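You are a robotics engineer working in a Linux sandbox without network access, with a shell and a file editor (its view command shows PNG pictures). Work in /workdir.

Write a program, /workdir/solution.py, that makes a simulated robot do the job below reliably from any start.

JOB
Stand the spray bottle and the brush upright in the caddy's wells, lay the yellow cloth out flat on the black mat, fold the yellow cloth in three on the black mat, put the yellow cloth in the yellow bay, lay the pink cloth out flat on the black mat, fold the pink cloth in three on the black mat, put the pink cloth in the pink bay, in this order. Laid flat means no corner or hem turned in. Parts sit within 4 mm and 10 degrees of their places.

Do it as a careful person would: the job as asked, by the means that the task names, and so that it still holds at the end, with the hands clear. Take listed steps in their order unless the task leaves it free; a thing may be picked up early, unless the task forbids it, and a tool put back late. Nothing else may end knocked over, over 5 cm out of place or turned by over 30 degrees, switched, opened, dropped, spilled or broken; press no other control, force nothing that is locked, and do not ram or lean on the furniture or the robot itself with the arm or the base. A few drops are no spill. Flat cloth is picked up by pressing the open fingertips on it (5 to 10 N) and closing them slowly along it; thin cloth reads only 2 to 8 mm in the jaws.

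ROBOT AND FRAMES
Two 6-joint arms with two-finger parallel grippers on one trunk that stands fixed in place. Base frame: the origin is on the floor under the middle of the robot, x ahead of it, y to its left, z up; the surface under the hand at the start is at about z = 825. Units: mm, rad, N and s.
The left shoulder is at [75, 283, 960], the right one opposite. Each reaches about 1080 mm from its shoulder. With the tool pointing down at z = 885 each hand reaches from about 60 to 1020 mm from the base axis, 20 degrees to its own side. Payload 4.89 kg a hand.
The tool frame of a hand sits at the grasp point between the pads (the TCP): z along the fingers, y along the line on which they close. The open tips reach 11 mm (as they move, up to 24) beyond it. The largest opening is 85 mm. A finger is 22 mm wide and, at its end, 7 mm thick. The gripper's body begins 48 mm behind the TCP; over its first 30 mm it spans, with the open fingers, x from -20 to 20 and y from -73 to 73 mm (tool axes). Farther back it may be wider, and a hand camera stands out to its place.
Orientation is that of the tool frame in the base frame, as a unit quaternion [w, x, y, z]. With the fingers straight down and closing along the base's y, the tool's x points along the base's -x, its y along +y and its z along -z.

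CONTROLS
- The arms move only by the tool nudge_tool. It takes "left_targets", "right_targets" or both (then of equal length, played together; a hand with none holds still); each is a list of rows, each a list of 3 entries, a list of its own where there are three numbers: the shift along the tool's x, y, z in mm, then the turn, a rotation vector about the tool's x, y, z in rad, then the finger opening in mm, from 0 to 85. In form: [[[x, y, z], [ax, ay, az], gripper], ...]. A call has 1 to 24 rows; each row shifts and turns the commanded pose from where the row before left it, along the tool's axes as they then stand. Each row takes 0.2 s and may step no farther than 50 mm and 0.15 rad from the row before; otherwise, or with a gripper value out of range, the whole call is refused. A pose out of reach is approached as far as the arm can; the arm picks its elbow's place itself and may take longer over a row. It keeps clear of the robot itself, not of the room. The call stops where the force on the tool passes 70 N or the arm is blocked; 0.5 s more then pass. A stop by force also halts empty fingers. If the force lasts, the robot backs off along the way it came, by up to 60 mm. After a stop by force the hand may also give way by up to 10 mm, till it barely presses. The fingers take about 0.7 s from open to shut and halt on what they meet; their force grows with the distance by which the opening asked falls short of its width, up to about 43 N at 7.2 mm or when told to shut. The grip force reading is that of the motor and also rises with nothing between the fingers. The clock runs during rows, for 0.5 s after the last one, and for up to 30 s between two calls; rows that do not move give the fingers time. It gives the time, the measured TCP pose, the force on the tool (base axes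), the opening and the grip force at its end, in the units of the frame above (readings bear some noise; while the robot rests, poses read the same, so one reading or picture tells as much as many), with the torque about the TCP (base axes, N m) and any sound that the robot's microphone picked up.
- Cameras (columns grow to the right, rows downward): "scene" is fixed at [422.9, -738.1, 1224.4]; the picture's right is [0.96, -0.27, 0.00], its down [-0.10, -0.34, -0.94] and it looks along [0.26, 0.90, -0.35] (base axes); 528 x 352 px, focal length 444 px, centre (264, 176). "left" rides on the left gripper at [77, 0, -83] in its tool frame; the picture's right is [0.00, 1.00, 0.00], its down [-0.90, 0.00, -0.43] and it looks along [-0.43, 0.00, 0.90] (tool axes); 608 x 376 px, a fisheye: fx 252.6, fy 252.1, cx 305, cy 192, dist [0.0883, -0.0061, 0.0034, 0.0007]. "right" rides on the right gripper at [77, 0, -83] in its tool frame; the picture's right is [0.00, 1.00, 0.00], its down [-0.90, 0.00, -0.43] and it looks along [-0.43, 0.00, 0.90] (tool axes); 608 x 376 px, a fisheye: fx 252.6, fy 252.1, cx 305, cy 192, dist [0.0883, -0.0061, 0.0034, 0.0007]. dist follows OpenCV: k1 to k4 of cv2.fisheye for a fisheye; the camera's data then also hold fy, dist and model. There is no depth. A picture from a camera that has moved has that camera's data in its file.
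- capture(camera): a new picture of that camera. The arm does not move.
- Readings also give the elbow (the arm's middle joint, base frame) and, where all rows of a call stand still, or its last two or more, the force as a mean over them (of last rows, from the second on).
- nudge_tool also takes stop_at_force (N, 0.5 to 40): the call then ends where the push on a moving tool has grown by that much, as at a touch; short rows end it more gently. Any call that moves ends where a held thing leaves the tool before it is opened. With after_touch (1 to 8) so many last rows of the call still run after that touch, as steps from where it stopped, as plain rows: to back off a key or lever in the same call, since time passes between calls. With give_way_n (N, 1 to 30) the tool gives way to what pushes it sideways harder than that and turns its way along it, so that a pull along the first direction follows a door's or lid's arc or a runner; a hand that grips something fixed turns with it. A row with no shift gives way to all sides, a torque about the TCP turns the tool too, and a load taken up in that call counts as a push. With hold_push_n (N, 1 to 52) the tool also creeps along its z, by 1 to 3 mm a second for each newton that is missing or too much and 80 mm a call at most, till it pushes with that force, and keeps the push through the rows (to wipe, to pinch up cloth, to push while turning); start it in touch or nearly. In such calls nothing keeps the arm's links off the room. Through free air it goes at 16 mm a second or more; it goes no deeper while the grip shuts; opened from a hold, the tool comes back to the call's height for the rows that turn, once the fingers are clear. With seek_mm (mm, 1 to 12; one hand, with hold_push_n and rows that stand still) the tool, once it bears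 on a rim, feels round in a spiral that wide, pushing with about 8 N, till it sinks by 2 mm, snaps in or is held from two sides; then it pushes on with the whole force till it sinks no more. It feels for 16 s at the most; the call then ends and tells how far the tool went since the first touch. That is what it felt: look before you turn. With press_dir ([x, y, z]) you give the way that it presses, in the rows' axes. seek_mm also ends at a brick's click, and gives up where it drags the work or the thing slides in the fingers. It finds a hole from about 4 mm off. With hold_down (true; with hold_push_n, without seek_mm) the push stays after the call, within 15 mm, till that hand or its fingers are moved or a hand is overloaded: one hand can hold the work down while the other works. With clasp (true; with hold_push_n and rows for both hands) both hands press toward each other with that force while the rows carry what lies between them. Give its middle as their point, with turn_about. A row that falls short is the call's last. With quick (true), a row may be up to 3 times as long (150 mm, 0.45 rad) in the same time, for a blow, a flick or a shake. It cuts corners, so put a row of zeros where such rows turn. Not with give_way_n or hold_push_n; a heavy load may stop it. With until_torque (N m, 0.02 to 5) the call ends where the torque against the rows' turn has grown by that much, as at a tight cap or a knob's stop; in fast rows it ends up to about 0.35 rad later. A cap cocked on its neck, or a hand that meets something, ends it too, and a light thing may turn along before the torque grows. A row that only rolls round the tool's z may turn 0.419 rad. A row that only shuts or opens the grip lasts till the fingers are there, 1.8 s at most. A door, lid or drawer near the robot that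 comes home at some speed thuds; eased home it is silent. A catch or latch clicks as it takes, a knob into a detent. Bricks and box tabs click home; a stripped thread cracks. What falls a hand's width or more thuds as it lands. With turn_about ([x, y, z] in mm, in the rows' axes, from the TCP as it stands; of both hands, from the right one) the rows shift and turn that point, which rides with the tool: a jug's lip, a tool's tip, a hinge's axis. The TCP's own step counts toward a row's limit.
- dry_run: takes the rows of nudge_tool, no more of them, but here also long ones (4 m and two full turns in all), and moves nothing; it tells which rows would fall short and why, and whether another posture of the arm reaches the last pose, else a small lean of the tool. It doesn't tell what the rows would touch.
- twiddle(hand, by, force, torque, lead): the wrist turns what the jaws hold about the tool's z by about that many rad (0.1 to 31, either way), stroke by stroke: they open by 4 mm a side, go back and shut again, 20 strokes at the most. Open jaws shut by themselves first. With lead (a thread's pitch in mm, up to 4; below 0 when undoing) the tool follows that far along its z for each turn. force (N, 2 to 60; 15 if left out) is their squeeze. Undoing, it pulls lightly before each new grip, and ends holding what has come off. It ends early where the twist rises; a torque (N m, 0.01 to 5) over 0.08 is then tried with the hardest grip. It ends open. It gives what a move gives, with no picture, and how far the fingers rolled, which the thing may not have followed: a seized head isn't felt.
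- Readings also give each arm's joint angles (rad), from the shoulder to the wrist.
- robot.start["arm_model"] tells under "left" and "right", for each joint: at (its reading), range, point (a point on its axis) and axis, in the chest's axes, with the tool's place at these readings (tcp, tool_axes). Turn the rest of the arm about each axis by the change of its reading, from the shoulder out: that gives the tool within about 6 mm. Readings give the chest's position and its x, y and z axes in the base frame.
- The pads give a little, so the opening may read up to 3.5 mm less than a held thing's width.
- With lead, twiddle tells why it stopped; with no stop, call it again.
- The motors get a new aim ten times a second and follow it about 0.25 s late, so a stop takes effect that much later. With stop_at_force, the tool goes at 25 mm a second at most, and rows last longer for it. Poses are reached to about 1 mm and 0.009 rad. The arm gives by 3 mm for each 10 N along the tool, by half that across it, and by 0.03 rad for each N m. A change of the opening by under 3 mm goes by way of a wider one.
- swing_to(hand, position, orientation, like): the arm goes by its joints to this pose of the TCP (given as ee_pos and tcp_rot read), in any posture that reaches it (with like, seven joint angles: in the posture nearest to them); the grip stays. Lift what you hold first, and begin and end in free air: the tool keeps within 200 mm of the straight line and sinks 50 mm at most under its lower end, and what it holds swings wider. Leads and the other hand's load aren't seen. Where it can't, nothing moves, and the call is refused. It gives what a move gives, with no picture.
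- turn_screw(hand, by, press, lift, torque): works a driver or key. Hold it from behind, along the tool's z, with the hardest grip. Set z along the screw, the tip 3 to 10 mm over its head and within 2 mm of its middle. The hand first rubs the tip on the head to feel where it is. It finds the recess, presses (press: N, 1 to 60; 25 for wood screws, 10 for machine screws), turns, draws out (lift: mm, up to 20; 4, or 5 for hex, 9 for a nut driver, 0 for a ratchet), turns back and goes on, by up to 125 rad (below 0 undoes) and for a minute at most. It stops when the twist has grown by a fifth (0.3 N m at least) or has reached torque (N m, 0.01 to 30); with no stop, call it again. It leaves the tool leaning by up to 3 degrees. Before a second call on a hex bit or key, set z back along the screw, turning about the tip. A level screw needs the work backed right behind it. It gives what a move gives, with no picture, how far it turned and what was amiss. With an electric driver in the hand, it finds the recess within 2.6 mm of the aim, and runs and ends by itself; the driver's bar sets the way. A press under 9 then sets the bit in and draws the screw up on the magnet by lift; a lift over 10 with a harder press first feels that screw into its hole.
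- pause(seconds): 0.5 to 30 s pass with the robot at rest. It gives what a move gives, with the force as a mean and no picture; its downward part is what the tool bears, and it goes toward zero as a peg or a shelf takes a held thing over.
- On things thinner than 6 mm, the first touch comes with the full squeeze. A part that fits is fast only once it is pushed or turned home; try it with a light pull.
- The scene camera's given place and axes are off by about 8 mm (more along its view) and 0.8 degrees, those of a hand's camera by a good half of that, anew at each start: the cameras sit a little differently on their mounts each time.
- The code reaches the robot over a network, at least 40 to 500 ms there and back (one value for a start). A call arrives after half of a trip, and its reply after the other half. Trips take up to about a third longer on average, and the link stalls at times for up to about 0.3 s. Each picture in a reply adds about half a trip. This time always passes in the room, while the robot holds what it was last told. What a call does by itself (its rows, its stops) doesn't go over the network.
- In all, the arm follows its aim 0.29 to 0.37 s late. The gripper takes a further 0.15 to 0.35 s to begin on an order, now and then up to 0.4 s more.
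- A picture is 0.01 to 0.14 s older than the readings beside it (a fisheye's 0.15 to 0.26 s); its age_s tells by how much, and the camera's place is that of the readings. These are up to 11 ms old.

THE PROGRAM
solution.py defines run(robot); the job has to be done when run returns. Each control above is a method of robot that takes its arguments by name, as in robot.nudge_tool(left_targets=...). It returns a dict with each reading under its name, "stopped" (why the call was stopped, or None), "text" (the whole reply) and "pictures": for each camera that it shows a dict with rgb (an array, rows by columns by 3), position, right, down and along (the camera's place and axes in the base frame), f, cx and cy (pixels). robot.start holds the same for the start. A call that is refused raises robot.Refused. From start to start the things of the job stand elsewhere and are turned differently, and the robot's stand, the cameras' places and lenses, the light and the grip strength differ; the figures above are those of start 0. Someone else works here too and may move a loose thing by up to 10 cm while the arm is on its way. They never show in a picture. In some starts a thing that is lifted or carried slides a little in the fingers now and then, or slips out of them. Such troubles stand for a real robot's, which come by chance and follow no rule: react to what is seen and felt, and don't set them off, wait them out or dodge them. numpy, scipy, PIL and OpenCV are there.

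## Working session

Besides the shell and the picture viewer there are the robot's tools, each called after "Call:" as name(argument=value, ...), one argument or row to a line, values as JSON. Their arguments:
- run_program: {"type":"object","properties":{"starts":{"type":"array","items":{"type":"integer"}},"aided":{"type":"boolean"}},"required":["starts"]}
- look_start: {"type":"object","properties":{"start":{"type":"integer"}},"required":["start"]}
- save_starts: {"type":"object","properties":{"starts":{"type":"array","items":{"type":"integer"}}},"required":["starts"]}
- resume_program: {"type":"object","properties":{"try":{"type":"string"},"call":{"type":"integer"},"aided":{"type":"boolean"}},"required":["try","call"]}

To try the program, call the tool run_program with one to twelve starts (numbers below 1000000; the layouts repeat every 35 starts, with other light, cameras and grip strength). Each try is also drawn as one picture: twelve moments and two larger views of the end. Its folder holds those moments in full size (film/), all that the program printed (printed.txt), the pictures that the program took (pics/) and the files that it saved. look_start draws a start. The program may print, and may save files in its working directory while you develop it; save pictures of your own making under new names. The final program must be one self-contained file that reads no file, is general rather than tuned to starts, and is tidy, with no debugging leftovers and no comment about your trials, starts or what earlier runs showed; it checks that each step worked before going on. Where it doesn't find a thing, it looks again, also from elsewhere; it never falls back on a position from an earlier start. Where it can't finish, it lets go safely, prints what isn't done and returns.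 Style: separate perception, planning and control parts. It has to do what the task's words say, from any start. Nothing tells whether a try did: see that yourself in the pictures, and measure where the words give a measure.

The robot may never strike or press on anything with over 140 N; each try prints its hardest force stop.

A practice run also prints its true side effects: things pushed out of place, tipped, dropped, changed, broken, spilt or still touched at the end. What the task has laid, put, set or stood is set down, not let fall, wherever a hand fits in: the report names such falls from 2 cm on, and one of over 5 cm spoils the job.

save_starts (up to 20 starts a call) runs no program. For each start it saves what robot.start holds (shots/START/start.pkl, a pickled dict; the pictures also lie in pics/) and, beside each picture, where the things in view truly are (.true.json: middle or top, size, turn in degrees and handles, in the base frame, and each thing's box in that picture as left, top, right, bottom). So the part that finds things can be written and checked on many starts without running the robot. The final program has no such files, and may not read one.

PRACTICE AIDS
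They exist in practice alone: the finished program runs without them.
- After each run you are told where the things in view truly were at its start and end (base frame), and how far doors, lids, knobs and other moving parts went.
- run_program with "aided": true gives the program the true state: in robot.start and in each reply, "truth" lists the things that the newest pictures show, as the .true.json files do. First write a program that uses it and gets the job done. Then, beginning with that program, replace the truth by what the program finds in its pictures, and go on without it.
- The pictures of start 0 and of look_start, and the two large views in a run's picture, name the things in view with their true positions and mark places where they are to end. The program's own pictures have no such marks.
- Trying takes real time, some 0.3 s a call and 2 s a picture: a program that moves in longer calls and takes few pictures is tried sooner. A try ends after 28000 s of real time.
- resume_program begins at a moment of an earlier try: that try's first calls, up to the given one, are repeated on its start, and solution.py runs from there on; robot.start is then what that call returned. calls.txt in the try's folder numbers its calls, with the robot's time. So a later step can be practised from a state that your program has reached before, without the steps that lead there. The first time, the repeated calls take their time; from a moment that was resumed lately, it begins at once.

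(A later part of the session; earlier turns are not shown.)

View /tmp/a.png

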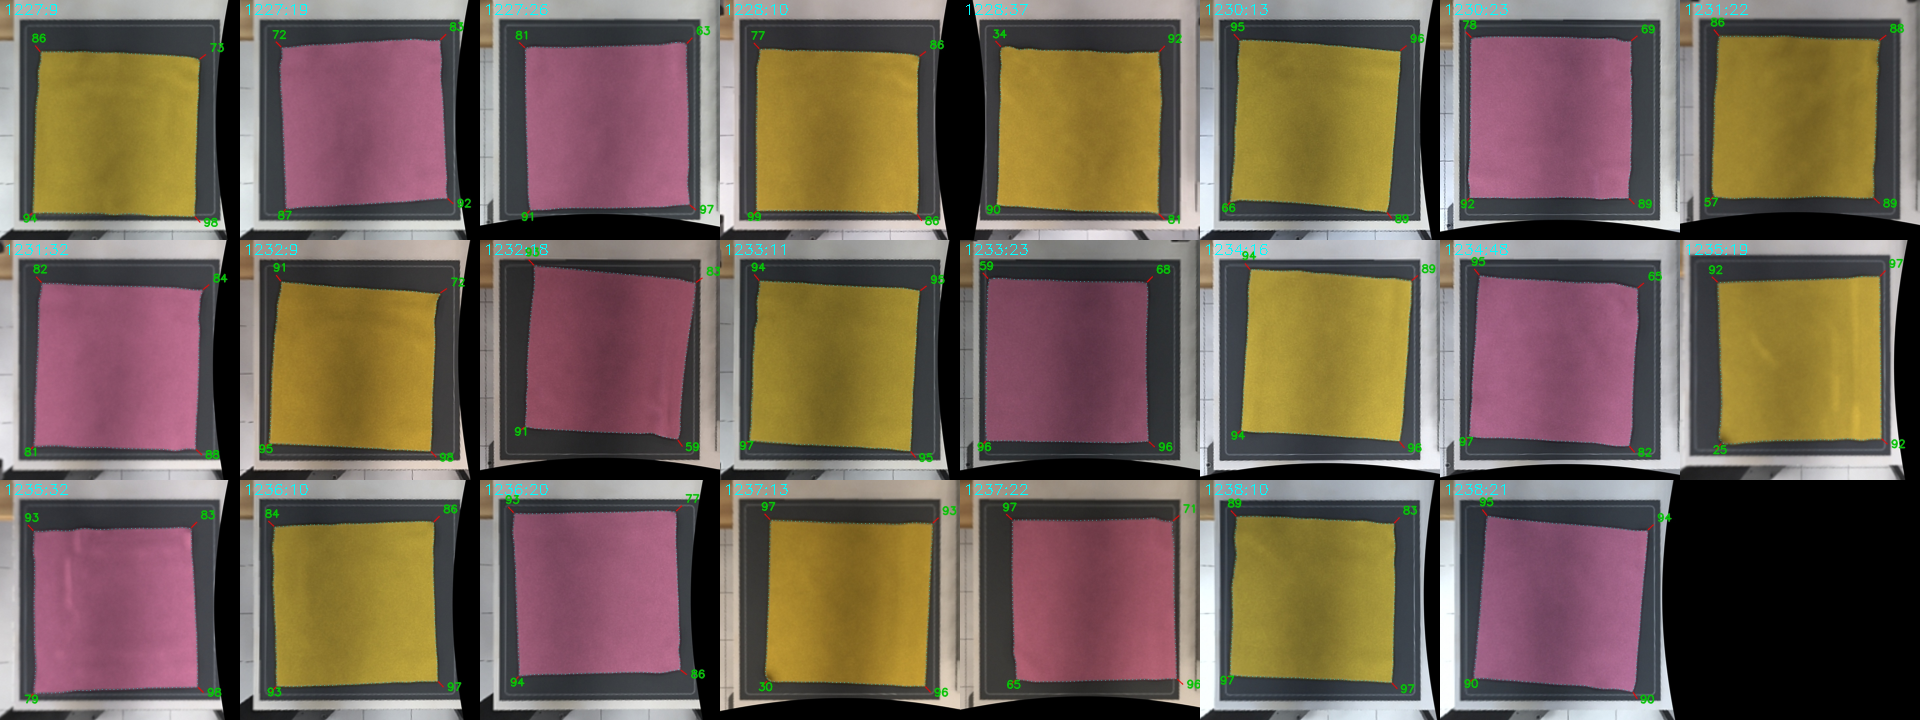

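```bash
cd /workdir && ls src dev old && wc -l src/* && cat src/21_cloth.py
```

```text
dev:
a.png
acts.py
after.py
b.png
b.sh
bay_019.pkl
baydata.py
bayratio.py
bays.py
bayseq.py
bias.py
bias2.py
build.sh
cam.py
corners.py
creases.py
dbg.py
drag.py
e0.py
e1.py
e10.py
e11.py
e12.py
e13.py
e14.py
e15.py
e16.py
e17.py
e18.py
e2.py
e3.py
e4.py
e5.py
e6.py
e7.py
e8.py
e9.py
ears.py
ed.py
ends.py
fake.py
firsts.py
flaps.py
land.py
lanes.py
lays.py
lg.sh
lib0.py
lib1.py
load.py
logs.sh
m_left0.png
m_left1.png
m_left2.png
m_right0.png
m_right1.png
m_right2.png
m_scene0.png
m_scene1.png
m_scene2.png
mont.py
neat.py
neat2.py
pick.py
pinchstat.py
plain.py
scoop2.py
scoops.py
seq.py
sheet.py
sheet2.py
short.sh
smooth.py
sn.py
snaps.py
strip.py
summ.py
summ.txt
summ2.py
t1.py
t2.py
t3.py
t4.py
t5.py
t6.py
top_01.jpg
top_a.png
top_b.png
top_c.png
tops.py
tucks.py
v.png
x1.py
x2.py
x3.py
x4.py
x5.py
zoom.py

old:
src1
src10
src11
src12
src13
src2
src3
src4
src5
src6
src7
src8
src9

src:
10_geometry.py
20_camera.py
21_cloth.py
22_things.py
30_arms.py
31_holds.py
32_grips.py
40_control.py
41_bench.py
42_thing_hand.py
43_cloth_hands.py
50_scene.py
51_things_job.py
52_cloth_job.py
60_run.py
   114 src/10_geometry.py
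   169 src/20_camera.py
   293 src/21_cloth.py
   238 src/22_things.py
   112 src/30_arms.py
   128 src/31_holds.py
   260 src/32_grips.py
   113 src/40_control.py
    75 src/41_bench.py
   103 src/42_thing_hand.py
   282 src/43_cloth_hands.py
    68 src/50_scene.py
   169 src/51_things_job.py
   369 src/52_cloth_job.py
    41 src/60_run.py
  2534 total


# ----------------------------------------------------------------------------
# Perception: cloth
# ----------------------------------------------------------------------------

Dye = namedtuple("Dye", "hues saturation weights")
DYES = {"yellow": Dye((17, 35), 110, (0.5, 0.5, -1.0)), "pink": Dye((150, 179), 55, (1.0, -1.0, 0.0))}

# A point of the rim that sticks out; trust (0 to 1) tells how much it looks like a cut corner,
# and bends how crooked the rim is after and before it.
Corner = namedtuple("Corner", "at inward trust bends", defaults=((0.0, 0.0),))


def colour_mask(rgb, colour):
    """Where the colour shows, out to half its strength at a blurred edge."""
    dye = DYES[colour]
    hue, saturation, value = cv2.split(cv2.cvtColor(rgb, cv2.COLOR_RGB2HSV))
    strength = cv2.GaussianBlur(rgb.astype(np.float32) @ np.float32(dye.weights), (0, 0), 1.0)
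    right_hue = (hue > dye.hues[0]) & (hue < dye.hues[1]) & (value > 25)
    pure = cv2.morphologyEx((right_hue & (saturation > dye.saturation)).astype(np.uint8), cv2.MORPH_OPEN, disc(1))
    if not pure.any():
        return pure > 0
    core = cv2.erode(cv2.morphologyEx(pure, cv2.MORPH_CLOSE, disc(3)), disc(8))
    full = cv2.dilate(strength * pure, disc(7))
    rim = (cv2.dilate(pure, disc(4)) > 0) & (strength > 0.5 * full) & (strength > 0.25 * np.median(strength[pure > 0]))
    return rim | (core > 0)


def disc(radius):
    return cv2.getStructuringElement(cv2.MORPH_ELLIPSE, (2 * radius + 1,) * 2)


def fit_line(points):
    """Middle, direction (first to last point) and scatter of points along a line."""
    middle = points.mean(0)
    along = np.linalg.svd(points - middle, full_matrices=False)[2][0]
    along = along * np.sign(along @ (points[-1] - points[0]))
    return middle, along, cross2(points - middle, along).std()


class Outline:
    """The rim of a cloth seen from above: points a millimetre apart, anticlockwise; and dark creases within it."""

    def __init__(self, points, hidden, creases):
        self.points, self.hidden, self.creases = points, hidden, creases
        twice = cross2(points, np.roll(points, -1, 0))
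        self.area = twice.sum() / 2
        self.centre = ((points + np.roll(points, -1, 0)) * twice[:, None]).sum(0) / (3 * twice.sum())
        self.corners = self._corners()

    def rim_point(self, i):
        p, n = self.points, len(self.points)
        return Corner(p[i], unit(perp(p[(i + 15) % n] - p[i - 15])), 0.0)

    def _corners(self):
        p, n = self.points, len(self.points)
        before, after = p - np.roll(p, 9, 0), np.roll(p, -9, 0) - p
        turn = np.arctan2(cross2(before, after), (before * after).sum(1))
        corners = []
        for i in np.flatnonzero(turn > deg(25)):
            near = np.arange(i - 12, i + 13) % n
            if turn[i] == turn[near].max() and not self.hidden[near].any():
                inward = unit(perp(unit(p[(i + 20) % n] - p[(i + 3) % n]) + unit(p[i - 3] - p[i - 20])))
                bends = [fit_line(p[(i + s * np.arange(4, 60)) % n])[2] for s in (1, -1)]
                corners.append(Corner(p[i], inward, (self._squareness(i, 18) + self._squareness(i, 40)) / 2, bends))
        return corners

    def _squareness(self, i, leg):
        """How well two straight hems of this length meet in a sharp right angle at point i."""
        p, n = self.points, len(self.points)
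        (m0, d0, e0), (m1, d1, e1) = (fit_line(p[(i + s * np.arange(4, leg)) % n]) for s in (-1, 1))
        if abs(cross2(d0, d1)) < 0.3:
            return 0.0
        meet = m0 + d0 * cross2(m1 - m0, d1) / cross2(d0, d1)
        angle = np.arccos(np.clip(d0 @ d1, -1, 1))
        rounding = max(norm(p[np.arange(i - 8, i + 9) % n] - meet).min() - 1.5, 0)
        return np.exp(-((angle - np.pi / 2) / deg(20)) ** 2 - (rounding / 2.5) ** 2 - ((e0 + e1) * 15 / leg) ** 2)


def narrow_shadows(red, zone, radius):
    """The pixels of a zone that lie in shadows narrower than a disc."""
    return (cv2.morphologyEx(red, cv2.MORPH_BLACKHAT, disc(radius)) > 0.07 * np.median(red[zone])) & zone


def find_creases(rgb, rim):
    """The pixels within a contour that lie in narrow shadows."""
    inside = cv2.fillPoly(np.zeros(rgb.shape[:2], np.uint8), [rim], 1)
    red = cv2.GaussianBlur(rgb[..., 0].astype(np.float32), (0, 0), 2) * inside
    return narrow_shadows(red, inside > 0, 14) & (cv2.erode(inside, disc(6)) > 0)


def find_cloth(view, frame, colour, allowed, centre=(0, 0), half=270, h=1.0):
    """The outline of the largest patch of the colour within allowed(u, v); None if there is none."""
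    step = 0.5
    grid = square_grid(centre, half, step)
    rgb, seen = view.from_above(frame, grid, h)
    seen &= allowed(grid[..., 0], grid[..., 1])
    mask = colour_mask(rgb * seen[..., None], colour).astype(np.uint8)
    rims = cv2.findContours(mask, cv2.RETR_EXTERNAL, cv2.CHAIN_APPROX_NONE)[0]
    rim = max(rims, key=cv2.contourArea, default=None)
    if rim is None or cv2.contourArea(rim) * step ** 2 < 1500:
        return None
    cols, rows = rim[:, 0].T
    unseen = cv2.dilate(np.pad(~seen, 1, constant_values=True).astype(np.uint8), disc(3))[1:-1, 1:-1]
    points = gaussian_filter1d(grid[rows, cols], 1.5, axis=0, mode="wrap")
    length = np.r_[0, np.cumsum(norm(np.diff(points, axis=0)))]
    even = np.arange(0, length[-1], 1.0)
    hidden = np.interp(even, length, unseen[rows, cols]) > 0
    points = np.stack([np.interp(even, length, points[:, k]) for k in (0, 1)], 1)
    outline = Outline(points, hidden, grid[::2, ::2][find_creases(rgb, rim)[::2, ::2]])
    DEBUG_outline(rgb, grid, outline)
    return outline


class Box:
    """The rectangle that most of an outline follows; its axes a and b are those nearest u and v."""

    def __init__(self, outline):
        p = outline.points[~outline.hidden]
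        along = np.roll(p, -8, 0) - np.roll(p, 8, 0)
        headings = np.arctan2(along[:, 1], along[:, 0])
        angle = np.angle(np.exp(4j * headings).sum()) / 4
        for width in deg([20, 10, 5]):
            off = wrap(headings - angle, 0, np.pi / 2)
            angle += np.average(off, weights=np.exp(-(off / width) ** 2) + 1e-9)
        self.angle, self.axes = angle, np.array([direction(angle), perp(direction(angle))])
        limits = np.zeros((2, 2))
        for k, axis in enumerate(self.axes):
            for side, sign in enumerate((-1, 1)):
                facing = np.abs(wrap(headings - heading(perp(sign * axis)))) < deg(20)
                reach = (p[facing] if facing.sum() > 15 else p) @ axis * sign
                limits[k, side] = sign * np.percentile(reach, 65 if facing.sum() > 15 else 100)
        self.size = limits[:, 1] - limits[:, 0]
        self.centre = limits.mean(1) @ self.axes
        self.outline = outline

    def point(self, ab):
        return self.centre + np.asarray(ab, float) @ self.axes

    def corner(self, signs):
        return self.point(np.asarray(signs) * self.size / 2)

    def inward(self, signs):
        return unit(-np.asarray(signs, float) @ self.axes)

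    def missing(self, signs):
        """How far the cloth stays short of a corner of the box, along the diagonal."""
        return ((self.outline.points - self.corner(signs)) @ self.inward(signs)).min()

    def tip(self, signs):
        """The cloth's own corner nearest to one of the box; its trust is nil if the rim is blunt there."""
        near = [c for c in self.outline.corners if norm(c.at - self.corner(signs)) < 60]
        blunt = Corner(self.corner(signs) + self.missing(signs) * self.inward(signs), self.inward(signs), 0.0)
        return max(near + [blunt], key=lambda corner: corner.trust)

    def misfit(self):
        """How far the outline strays from the box at most."""
        outside = np.abs((self.outline.points - self.centre) @ self.axes.T) - self.size / 2
        return np.abs(outside.max(1)).max()

    def hem_point(self, k, side, across):
        """The point of the rim on one side along axis k, at a given place along the other."""
        local = (self.outline.points - self.centre) @ self.axes.T
        near = local[(local[:, k] * side > 0) & (np.abs(local[:, 1 - k] - across) < 8), k]
        reach = np.median(near) if len(near) else side * self.size[k] / 2
        return self.centre + reach * self.axes[k] + across * self.axes[1 - k]

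    def narrowest(self, k):
        """The two points between which the cloth is narrowest from hem to hem along axis k."""
        chords = [[self.hem_point(k, side, across) for side in (-1, 1)] for across in range(-80, 81, 40)]
        return min(chords, key=lambda ends: norm(ends[1] - ends[0]))

    def roughness(self):
        """How far the cloth is from a full square, in millimetres."""
        return CLOTH_SIDE - self.outline.area / CLOTH_SIDE + self.misfit()

    def roughest_side(self):
        """The way out to the hem that is least straight."""
        hems = {(k, side): np.array([self.hem_point(k, side, across) for across in range(-105, 106, 15)])
                for k in (0, 1) for side in (-1, 1)}
        k, side = max(hems, key=lambda key: fit_line(hems[key])[2])
        return side * self.axes[k]

    def share(self):
        """How much of the cloth's area shows."""
        return self.outline.area / CLOTH_SIDE ** 2

    def spread(self):
        """Whether the cloth lies open, though perhaps rumpled."""
        return self.share() > 0.8 and np.abs(self.size - CLOTH_SIDE).max() < 50

    def blunt_corners(self):
        return [signs for signs in BOX_CORNERS if self.tip(signs).trust < 0.25]

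    def creased_at(self, signs):
        """Whether shadows on the cloth show a fold on top of it at a corner."""
        return (norm(self.outline.creases - self.corner(signs)) < 2 * self.missing(signs) + 25).sum() > 10

    def _on_mat(self):
        return np.abs(self.outline.points).max() < MAT_SIDE / 2 - 3 and abs(self.angle) < deg(8)

    def flat(self):
        """Whether the cloth lies on the mat at its full size, with straight hems and four sharp corners."""
        play = 9.0 if self.share() > 0.99 else 6.0          # cloth that shows all its area may lie a little askew
        return (self.share() > 0.97 and np.abs(self.size - CLOTH_SIDE).max() < play and self._on_mat() and self.misfit() < play
                and not self.blunt_corners() and max(map(self.missing, BOX_CORNERS)) < play - 1)

    def nearly_flat(self):
        """Whether it lies so but for small tucks at its rim."""
        return self.share() > 0.94 and np.abs(self.size - CLOTH_SIDE).max() < 12 and self._on_mat() and self.misfit() < 15

    def folded_to(self, width, play=6.0):
        """Whether the cloth is a smooth rectangle of its full length and this width."""
        return (abs(self.size[0] - width) < 0.06 * width + play and abs(self.size[1] - CLOTH_SIDE) < 16
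                and self.misfit() < 0.04 * width + play + 1.5 and len(self.outline.creases) < MOST_CREASES)


BOX_CORNERS = ((-1, -1), (1, -1), (1, 1), (-1, 1))
MOST_CREASES, MOST_BAY_CREASES = 2400, 330      # square millimetres of shadow on a neat fold

# A folded cloth in its bay: its middle and its turn, in the bay's frame.
Strip = namedtuple("Strip", "centre angle")


def trailing(view, mat, colour, u):
    """How far cloth that hangs from the hands, on the mat's line at u, reaches out behind them."""
    grid = square_grid((0, 0), MAT_SIDE / 2, 1.0)
    rgb, seen = view.from_above(mat, grid)
    behind = u - grid[colour_mask(rgb * seen[..., None], colour), 0]
    return np.sort(behind)[-200] if len(behind) > 200 else 0.0


class BayPicture:
    """A bay and its surroundings from above, a pixel to the millimetre. Its floor has the colour of its cloth,
    so the cloth is found by what has changed since a picture of the empty bay."""

    HALF = 190

    def __init__(self, view, bay):
        self.bay, self.grid = bay, square_grid((0, 0), self.HALF, 1.0)
        self.rgb, self.seen = view.from_above(bay, self.grid, 3.0)
        self.wall_tops = view.from_above(bay, self.grid, WALL_HEIGHT)[0]
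        self.light = np.log(cv2.GaussianBlur(self.rgb.astype(np.float32), (0, 0), 1.2) + 10)

    def strip(self, empty):
        """The folded cloth, found by the shadow along its edges; None if no strip of the right size shows."""
        change, options = (self.light - empty.light)[..., 0], []
        ticks = self.grid[0, :, 0]
        for angle in deg(np.arange(-12, 12.1, 1.0)):
            turn = cv2.getRotationMatrix2D((self.HALF - 0.5,) * 2, -np.degrees(angle), 1.0)
            upright = cv2.warpAffine(change, turn, change.shape)[::-1]
            sides, side_steps = paired_edges(ticks, upright[np.abs(ticks) < 105].mean(0), 57, (76, 100))
            between = (ticks > sides[0] + 8) & (ticks < sides[1] - 8)
            ends, end_steps = paired_edges(ticks, upright[:, between].mean(1), 139, (232, 262))
            options.append((np.r_[side_steps, end_steps], Strip(turned(np.array([sides.mean(), ends.mean()]), angle), angle)))
        steps, strip = max(options, key=lambda option: option[0] @ (1, 1, 0.3, 0.3))
        log('   strip', strip, (steps * 1000).round())
        return strip if steps.mean() > 0.008 else None

    def creases_on(self, strip):
        """How many square millimetres of shadow lie on the strip's far half, which is smooth if the folds have held."""
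        a, b = np.moveaxis((self.grid - strip.centre) @ np.array([direction(strip.angle), perp(direction(strip.angle))]).T, -1, 0)
        red = cv2.GaussianBlur(self.rgb[..., 0].astype(np.float32), (0, 0), 1)
        return narrow_shadows(red, (a > 0) & (a < 28) & (np.abs(b) < 110), 7).sum()

    def over_walls(self, colour):
        """Along how many millimetres the bay's walls are covered with the colour."""
        points, normals = rectangle_rim(BAY_SIZE + 5, 1.0, 0.0)
        across = points[:, None] + normals[:, None] * np.arange(-3, 4)[:, None]
        cols, rows = np.int32(self.HALF + across[..., 0]), np.int32(self.HALF - across[..., 1])
        hue, saturation, _ = cv2.split(cv2.cvtColor(self.wall_tops[rows, cols], cv2.COLOR_RGB2HSV))
        dye = DYES[colour]
        return ((hue > dye.hues[0]) & (hue < dye.hues[1]) & (saturation > 0.8 * dye.saturation)).all(1).sum()

    def likely_cloth(self, empty, colour):
        """Places that have the colour, in the base frame: first those round which most has changed."""
        seen = self.seen & empty.seen
        change = self.light - empty.light
        change = np.abs(change - np.median(change[seen], 0)).max(-1) * seen
        coloured = cv2.erode(np.uint8(colour_mask(self.rgb, colour) & seen), disc(6))
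        evidence = (cv2.GaussianBlur(np.minimum(change, 0.2), (0, 0), 22) * coloured)[::12, ::12].ravel()
        order = np.argsort(-evidence)
        return self.bay.world(self.grid[::12, ::12].reshape(-1, 2)[order[evidence[order] > 0.01]])


def paired_edges(ticks, profile, reach, widths):
    """Where a profile rises most and, so much farther on, falls most; and by how much a millimetre."""
    slope = gaussian_filter1d(profile, 1.5, order=1)
    width = ticks[None] - ticks[:, None]
    allowed = (ticks[:, None] > -reach) & (ticks[None] < reach) & (width >= widths[0]) & (width <= widths[1])
    low, high = np.unravel_index(np.argmax(np.where(allowed, slope[:, None] - slope[None], -np.inf)), width.shape)
    return ticks[[low, high]], np.array([slope[low], -slope[high]])
```

```bash
cd /workdir && cat src/52_cloth_job.py
```

```text
# ----------------------------------------------------------------------------
# The job: one cloth from its heap to its bay
# ----------------------------------------------------------------------------

MOST_LAYS, MOST_HEMS, MOST_SPREADS, MOST_STROKES, MOST_ROUNDS = 18, 2, 4, 11, 4
SMALL_TUCK = 10.0               # a turned corner that casts no shadow is taken to lie beneath if it is no deeper
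CURLED_TIP = 8.0                # a corner that lacks no more than this is not worth more than two lays
SEARCH_PLACES = ((0.0, 290.0), (200.0, 310.0), (0.0, 0.0), (100.0, 400.0))
HEM_OPENING, HEM_INSET, HEM_MARGIN = 32.0, 16.0, 18.0
STRIP_WIDTH = 86.0
# Of each fold: its side along u, the height of what it lands on, and the width that it leaves.
FOLDS = ((-1, 2.0, 168.0), (1, 4.0, STRIP_WIDTH))
FIRST_FLAP, SECOND_HINGE = 75.0, (86.0, 93.0)           # where the hinges are aimed, from the near edge
PIN_BEHIND, PIN_FROM_HINGE = 16.0, 24.0
WELL_SPREAD = 0.87              # share of its area that a cloth shows if smoothing is worth going on with
SCOOP_OPENING, SCOOP_GAP, THREE_LAYERS = 39.0, 4.0, 2.3
SCOOP_PUSH = np.array([11.0, -2.3])                     # how the closing fingers shift the strip
SCOOPS = ((3.2, 28.0), (4.2, 40.0), (3.6, 20.0))        # the strip's thickness, and the fingers' distance from its ends
MOST_TRAILING, BAY_FLOOR, SLIP = 33.0, CADDY_FLOOR - MAT_THICKNESS, 3.5


class ClothJob:
    def __init__(self, scene, colour):
        self.scene, self.hands, self.mat, self.colour = scene, scene.hands, scene.mat, colour
        self.planner = Planner(scene.mat, scene.obstacles)
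        self.work = ClothHands(scene.hands, self.planner)
        self.rng, self.last_seen, self.best_side = np.random.default_rng(VAR), None, np.zeros(2)
        self.empty_bay, self.put, self.snagged, self.flaw = None, False, False, None

    # Looking

    def _on_table(self, u, v):
        """Where cloth can lie outside the caddy, whose floors have the cloths' colours."""
        local = self.planner.obstacles.caddy.local(self.mat.world(np.stack([u, v], -1)))
        return (u > -175) & (np.abs(local[..., :2]) > CADDY_SIZE / 2 + 1).any(-1)

    def _look(self, centre, looks):
        """The cloth's outline in a picture from above a place."""
        hand = RIGHT if centre[1] < 170 else LEFT
        centre = np.asarray(centre, float)
        goals = {hand: self.planner.view(hand, centre, looks if hand == RIGHT else (U,), self.hands.aim[hand].yaw)}
        if OTHER[hand] not in self.work.held:
            goals[OTHER[hand]] = self.work.parked(OTHER[hand])
        self.work.travel(goals)
        outline = find_cloth(self.hands.look(hand), self.mat, self.colour, self._on_table, centre)
        if outline: log('view', _n[0], 'area %.0f' % outline.area, 'hid %d' % outline.hidden.sum(), [(int(k.at[0]), int(k.at[1]), int(100 * k.trust)) for k in outline.corners if k.trust > 0.1])
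        return outline

    def _search(self):
        for place in ([] if self.last_seen is None else [self.last_seen]) + list(SEARCH_PLACES):
            outline = self._look(place, (U, -U) if 80 < place[1] else (U, V, -U, -V))
            if outline is None:
                continue
            if outline.hidden.sum() > 10 or norm(outline.centre - place) > 110:
                long_way = np.argmax(np.ptp(outline.points, axis=0))
                outline = self._look(outline.centre, ((V, -V), (U, -U))[long_way]) or outline
            self.last_seen = outline.centre
            return outline
        return None

    def survey(self):
        """The cloth's whole outline, looked for where it was last, then all over the table and in the caddy."""
        outline = self._search() or (self._fetch_from_caddy() and self._search())
        if not outline:
            raise Failed(f"the {self.colour} cloth was not found")
        return outline

    def _bay(self):
        caddy = self.scene.obstacles.caddy
        return Frame(caddy.world(BAYS[self.colour]), caddy.yaw)

    def _bay_picture(self):
        view = self.scene.measure_caddy(BAYS[self.colour] + 52 * U)
        DEBUG_bay(self, view)
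        return BayPicture(view, self._bay())

    # Laying out

    def lay_flat(self):
        """Lays the cloth out, again and again, till it is seen to lie flat; gives its box.

        A small tuck that outlasts several lays is left in, and noted as a flaw.
        """
        vain, hems, spreads = 0, 0, 0
        for _ in range(MOST_LAYS):
            self.scene.mind_time()
            box = Box(self.survey())
            if box.spread():
                laid, box = box, self._smooth(box, spreads + 1 >= MOST_SPREADS)
                if max(laid.share(), box.share()) > WELL_SPREAD:
                    vain, hems, spreads = 0, 0, spreads + 1
                self.best_side = -box.roughest_side()
            enough = 2 if max(map(box.missing, BOX_CORNERS)) < CURLED_TIP else MOST_SPREADS
            if box.flat() or (spreads >= enough and box.nearly_flat()):
                self.flaw = None if box.flat() else "a corner or hem stayed turned in when it was laid out"
                return box
            lay = hems < MOST_HEMS and self.planner.hem(box.outline, self.best_side, self.rng)
            self._lay_anew(box.outline, lay, vain > 0)
            vain, hems, self.best_side = vain + 1, hems + 1 if lay else 0, np.zeros(2)
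        raise Failed(f"the {self.colour} cloth would not lie flat")

    def _lay_anew(self, outline, lay, bold):
        """Lays the cloth out by both ends of a hem: those of a given lay, or else ends that are found one by one.

        If bold, a blunt end will do as the second.
        """
        work = self.work
        if lay:
            log('HEM', [(p.at.round(), round(p.trust, 2)) for p in lay.pinches.values()], lay.lane.drag, kinds(lay))
            self._take(lay.pinches)
        else:
            pinch = self.planner.single(outline, self.rng)
            if pinch is None:
                raise Failed(f"the {self.colour} cloth lies out of reach")
            log('ONE', pinch.at.round(), round(pinch.trust, 2), np.degrees(norm(pinch.lean)).round())
            work.travel({RIGHT: work.parked(RIGHT)})
            self._take({LEFT: pinch})
        for offset in deg([0, 50, -50]):
            if list(work.held) != [LEFT]:
                break
            work.travel({RIGHT: work.parked(RIGHT)})
            self.last_seen = np.array([0.0, 130.0])
            if not work.trail_out(self.planner.trail_turn(work.grip(LEFT), offset)[0]) or work.held[LEFT].trust < 0.45:
                break
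            lay = self._take_second((0.0, 0.0), (V,), True, SURE)
            if lay and lay.lane is DIAGONAL_LANE:
                work.lay_out(lay)
                work.let_go([h for h in work.held if h == RIGHT])
                lay = LEFT in work.held and self._take_second((60.0, 0.0), (U, V), False, 0.0 if bold or offset else SURE)
        if len(work.held) == 2:
            work.lay_out(lay)
            self.last_seen = np.zeros(2)
        work.set_down()

    def _take(self, pinches):
        """Pinches corners; a hand that comes up empty looks again and tries once more."""
        if self.work.pinch(pinches):
            return
        for hand in [h for h in pinches if h not in self.work.held]:
            old = pinches[hand]
            self.hands.move({hand: self.planner.pose(old, 70.0)._replace(grip=OPEN)})
            outline = find_cloth(self.hands.look(hand), self.mat, self.colour, self._on_table, old.at, 110)
            near = [c for c in (outline.corners if outline else []) if norm(c.at - old.at) < 50]
            corner = max(near, key=lambda c: c.trust, default=None)
            options = self.planner.corner_pinches(hand, corner, len(pinches) == 1) if corner else []
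            options = [p for p in options if abs(p.yaw - old.yaw) < 0.5]
            log('RETRY', hand, corner and round(corner.trust, 2), len(options))
            if options:
                self.work.pinch({hand: old._replace(at=options[0].at + 3 * old.inward)})

    def _take_second(self, place, looks, may_be_opposite, least_trust):
        """Takes another corner with the right hand while the left holds one; gives the lay for the two."""
        outline = self._look(place, looks)
        lay = outline and self.planner.second(outline, self.work.grip(LEFT), may_be_opposite, least_trust)
        if lay:
            log('DIAG' if lay.lane is DIAGONAL_LANE else 'SECOND', lay.pinches[RIGHT].at.round(), round(lay.pinches[RIGHT].trust, 2), 'd', round(norm(lay.pinches[RIGHT].at - lay.pinches[LEFT].at)), lay.lane.drag, kinds(lay), np.degrees(norm(lay.pinches[LEFT].lean)).round())
            self.hands.move({LEFT: Pose(lean=lay.pinches[LEFT].lean)})
            self._take({RIGHT: lay.pinches[RIGHT]})
        return lay if RIGHT in self.work.held else None

    def _smooth(self, box, last):
        """Rolls out the turned corners of a spread cloth and draws it square on the mat; gives its box after that.

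        The last time, it goes on round a corner that stays turned in.
        """
        rolled, draws, roughness, most_shown = [], 0, [], 0.0
        for stroke in range(MOST_STROKES):
            DEBUG_box(self, box)
            roughness.append(box.roughness())
            most_shown = max(most_shown, box.share())
            stalled = stroke > 5 and min(roughness[-3:]) > min(roughness[:-3]) - 3
            blunt = [] if box.outline.hidden.any() else box.blunt_corners()
            tries = {s: 3 if box.creased_at(s) else 1 if box.missing(s) > SMALL_TUCK else 0 if last else 2 for s in blunt}
            hopeful = [s for s in blunt if rolled.count(s) < tries[s]]
            stuck = blunt and not hopeful and (not last or box.nearly_flat())
            drawing = draws < 2 and self.work.leading is not None and drawing_moves(box, self.work.leading)
            hopeless = not box.spread() or len(blunt) > 2 or (most_shown < WELL_SPREAD and not drawing)
            if (box.flat() and (box.misfit() < 6 or stroke > 1)) or hopeless or stuck or stalled:
                break
            if drawing:
                log('DRAW', [(h[0], at.round(), d.round()) for h, (at, d) in drawing.items()])
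                self.work.slide(drawing)
                draws += 1
            elif hopeful and (stroke or box.share() > 0.93):
                signs = min(hopeful, key=rolled.count)
                self._unroll(box, signs, rolled.count(signs))
                rolled.append(signs)
            else:
                moves = (stroke % 2 and stretching_moves(box)) or smoothing_moves(box)
                log('SLIDE', [(h[0], at.round(), d.round()) for h, (at, d) in moves.items()])
                self.work.slide(moves)
            self.last_seen = np.zeros(2)
            box = Box(self.survey())
        return box

    def _unroll(self, box, signs, tried):
        """Strokes a turned corner out, as one on top unless it seems to lie beneath and has not been tried.

        A flap on top that has stayed is combed out against a finger that pins the cloth.
        """
        on_top, inward = box.creased_at(signs) or box.missing(signs) > SMALL_TUCK, box.inward(signs)
        behind = Corner(box.corner(signs) + (2 * max(box.missing(signs), 10) + 8) * inward, -inward, 0.0)
        pins = self.planner.pinches(RIGHT, behind, 0.0, COMB_OPENING) if on_top and tried else []
        log('COMB' if pins else 'UNROLL', signs, on_top)
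        if pins:
            self.work.travel({LEFT: self.work.parked(LEFT)})
            self.work.comb({RIGHT: pins[0]}, 0.0, STROKE_PUSH if tried == 1 else PINCH_PUSH)
        else:
            self.work.slide(unrolling_moves(box, signs, on_top or tried > 0))

    # Folding

    def fold_in_three(self, box):
        """Folds both sides of the flat cloth over its middle; gives the strip's box, None if a fold went wrong."""
        work = self.work
        for side, floor, width in FOLDS:
            across = -side * box.axes[0]
            rims = {h: Corner(box.hem_point(0, side, SIDE[h] * (box.size[1] / 2 - HEM_MARGIN)), across, 1.0) for h in HANDS}
            pinches = self.planner.pair(rims, HEM_INSET, HEM_OPENING)
            if pinches and not work.pinch(pinches):
                work.pinch({h: p._replace(at=p.at + 6 * across) for h, p in pinches.items() if h not in work.held})
            if len(work.held) < 2:
                work.undo_pinch(list(work.held))
                return None
            hinge = FIRST_FLAP if side < 0 else np.clip(box.size[0] / 2 + 5, *SECOND_HINGE)
            places = work.turn_over(box.point((hinge - box.size[0] / 2, 0)), across, floor)
            self.last_seen, self.best_side = box.point((-side * (box.size[0] - width) / 2, 0)), across
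            box = Box(self.survey())
            DEBUG_folded(self, 'PLAIN', box)
            if abs(box.size[0] - width) < 30:
                work.comb({h: pinch._replace(at=self._pin(box, side, places[h])) for h, pinch in pinches.items()}, floor)
                box = Box(self.survey())
            DEBUG_folded(self, 'FOLDED', box)
            if not box.folded_to(width) or DEBUG_force(self, 'fold%d' % side):
                self._open_strip(box)
                return None
        return box

    @staticmethod
    def _pin(box, side, place):
        """Where to pin a flap that was let go at a place: a little behind that, but well clear of its hinge."""
        across, hinge = -side * box.axes[0], box.hem_point(0, side, (place - box.centre) @ box.axes[1])
        log('   pin', round((place - hinge) @ across))
        return hinge + max((place - hinge) @ across - PIN_BEHIND, PIN_FROM_HINGE) * across

    def _open_strip(self, box):
        """Takes a badly folded strip by its top flap and lays it out again."""
        lay = box.size[0] < CLOTH_SIDE / 2 and self.planner.top_flap(box)
        log('OPEN', lay and lay.lane.drag)
        if lay and self.work.pinch(lay.pinches, floor=4.0):
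            self.work.lay_out(lay)
            self.last_seen, self.best_side = np.zeros(2), -lay.lane.drag
        self.work.set_down()

    # Putting away

    def _scoop(self, box, thickness, margin):
        """Takes the strip's near edge with all its layers: the outer fingers start on the mat beside it."""
        a, b = box.axes
        pinches = {}
        for hand in HANDS:
            rim = Corner(box.hem_point(0, -1, SIDE[hand] * (box.size[1] / 2 - margin)), a, 1.0)
            options = self.planner.pinches(hand, rim, SCOOP_OPENING / 2 - SCOOP_GAP + 14 * DEBUG_force(self, 'flap ' + hand), SCOOP_OPENING)
            if not options:
                return False
            pinches[hand] = min(options, key=lambda p: SIDE[hand] * direction(p.yaw - self.mat.yaw) @ b)
        log('STRIP')
        return self.work.pinch(pinches, thickness)

    def _hang_strip(self, box, bay):
        """Scoops the strip up till it hangs folded from both hands; gives their places on it, None if it came undone."""
        work = self.work
        for scoop in SCOOPS:
            least = LEAST_CLOTH if scoop is SCOOPS[-1] else THREE_LAYERS
            if self._scoop(box, *scoop) and min(map(self.hands.width, HANDS)) > least:
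                places = {h: (work.where(h)[:2] - box.centre) @ box.axes.T - SIDE[h] * V - SCOOP_PUSH for h in HANDS}
                held = work.hoist_strip(bay, places, bay.yaw - self.mat.yaw - box.angle)
                trailing_by = self._trailing() if held else 0.0
                if held and trailing_by < MOST_TRAILING:
                    return places
                log('LAYBACK')
                work.lay_back(trailing_by)
            work.undo_pinch(list(work.held), 4.0, 2.0)
            self.last_seen = box.centre
            box = Box(self.survey())
            DEBUG_folded(self, 'AGAIN', box)
            if not box.folded_to(STRIP_WIDTH, 9.0):
                break
        self._open_strip(box)
        return None

    def _trailing(self):
        """How far a flap of the lifted strip trails on the mat."""
        reach = [trailing(self.hands.look(h), self.mat, self.colour, HANGING_PLACE) for h in HANDS]
        log('HANG', np.round(reach), DEBUG_true(self, self.mat))
        return max(reach)

    def _centred(self, *tolerances):
        """Slides the strip to the middle of its bay, once for each tolerance that it is out of.

        False if it isn't seen to lie in the bay, neatly folded.
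        """
        for nudges, allowed in enumerate((*tolerances, None)):
            picture, bay = self._bay_picture(), self._bay()
            strip = picture.strip(self.empty_bay)
            log('INBAY', strip and (strip.centre.round(1), round(np.degrees(strip.angle), 1), picture.over_walls(self.colour), picture.creases_on(strip)), DEBUG_true(self, bay))
            if strip is None or picture.creases_on(strip) > MOST_BAY_CREASES:
                self.snagged = strip is None and nudges > 0
                return False
            within = picture.over_walls(self.colour) <= 15
            if allowed is None or (within and norm(strip.centre) < allowed and abs(strip.angle) < deg(8)):
                return within
            log('NUDGE')
            self.work.shift_strip(Frame(bay.world(strip.centre), bay.yaw + strip.angle),
                                  Frame(bay.world(-SLIP * unit(strip.centre)), bay.yaw))

    def _fetch_from_caddy(self):
        """Takes the cloth back to the mat from wherever it lies in or on the caddy. False if none was got."""
        places = self._bay_picture().likely_cloth(self.empty_bay, self.colour)
        inside = (np.abs(self._bay().local(places)[:, :2]) < BAY_SIZE / 2).all(1)
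        tried = []
        for at in self.mat.local(np.r_[places[inside], places[~inside]])[:, :2]:
            if len(tried) < 4 and all(norm(at - other) > 50 for other in tried):
                options = [p for way in (V, U) for p in self.planner.pinches(RIGHT, Corner(at, way, 0.0), 0.0, 40.0)]
                if options:
                    tried.append(at)
                    log('FETCH', at.round())
                    if self.work.pinch({RIGHT: options[0]}, floor=BAY_FLOOR + 4.0):
                        self.work.bring_back()
                        self.last_seen, self.best_side = np.zeros(2), np.zeros(2)
                        return True
        return False

    def put_away(self, box):
        """Carries the strip to its bay. True if it is seen to lie there; if not, it is taken back to the mat."""
        work = self.work
        self.empty_bay, bay = self._bay_picture(), self._bay()
        places = self._hang_strip(box, bay)
        if places is None:
            return False
        if not work.carry_strip(bay, places):
            work.bring_back()
            return False
        work.bed_strip(bay, places)
        if self._centred(4.0, 10.0):
            return True
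        if not self.snagged:
            self._fetch_from_caddy()
        return False

    def do(self):
        """Lays the cloth out, folds it and puts it away, unless it is seen to lie in its bay as it was put."""
        self.work.held.clear()
        if self.put and self._centred():
            return self.flaw
        self.put, self.empty_bay = False, self.empty_bay or self._bay_picture()
        log('CLOTH', self.colour)
        for _ in range(MOST_ROUNDS):
            if self.snagged:
                raise Failed(f"the {self.colour} cloth has caught on a finger")
            box = self.lay_flat(); say(self.hands, 'FLAT %s' % self.flaw)
            box = self.fold_in_three(box)
            self.put = bool(box) and self.put_away(box)
            if self.put:
                say(self.hands, 'DONE ' + self.colour)
                return self.flaw
        raise Failed(f"the {self.colour} cloth could not be folded and put in its bay")
```

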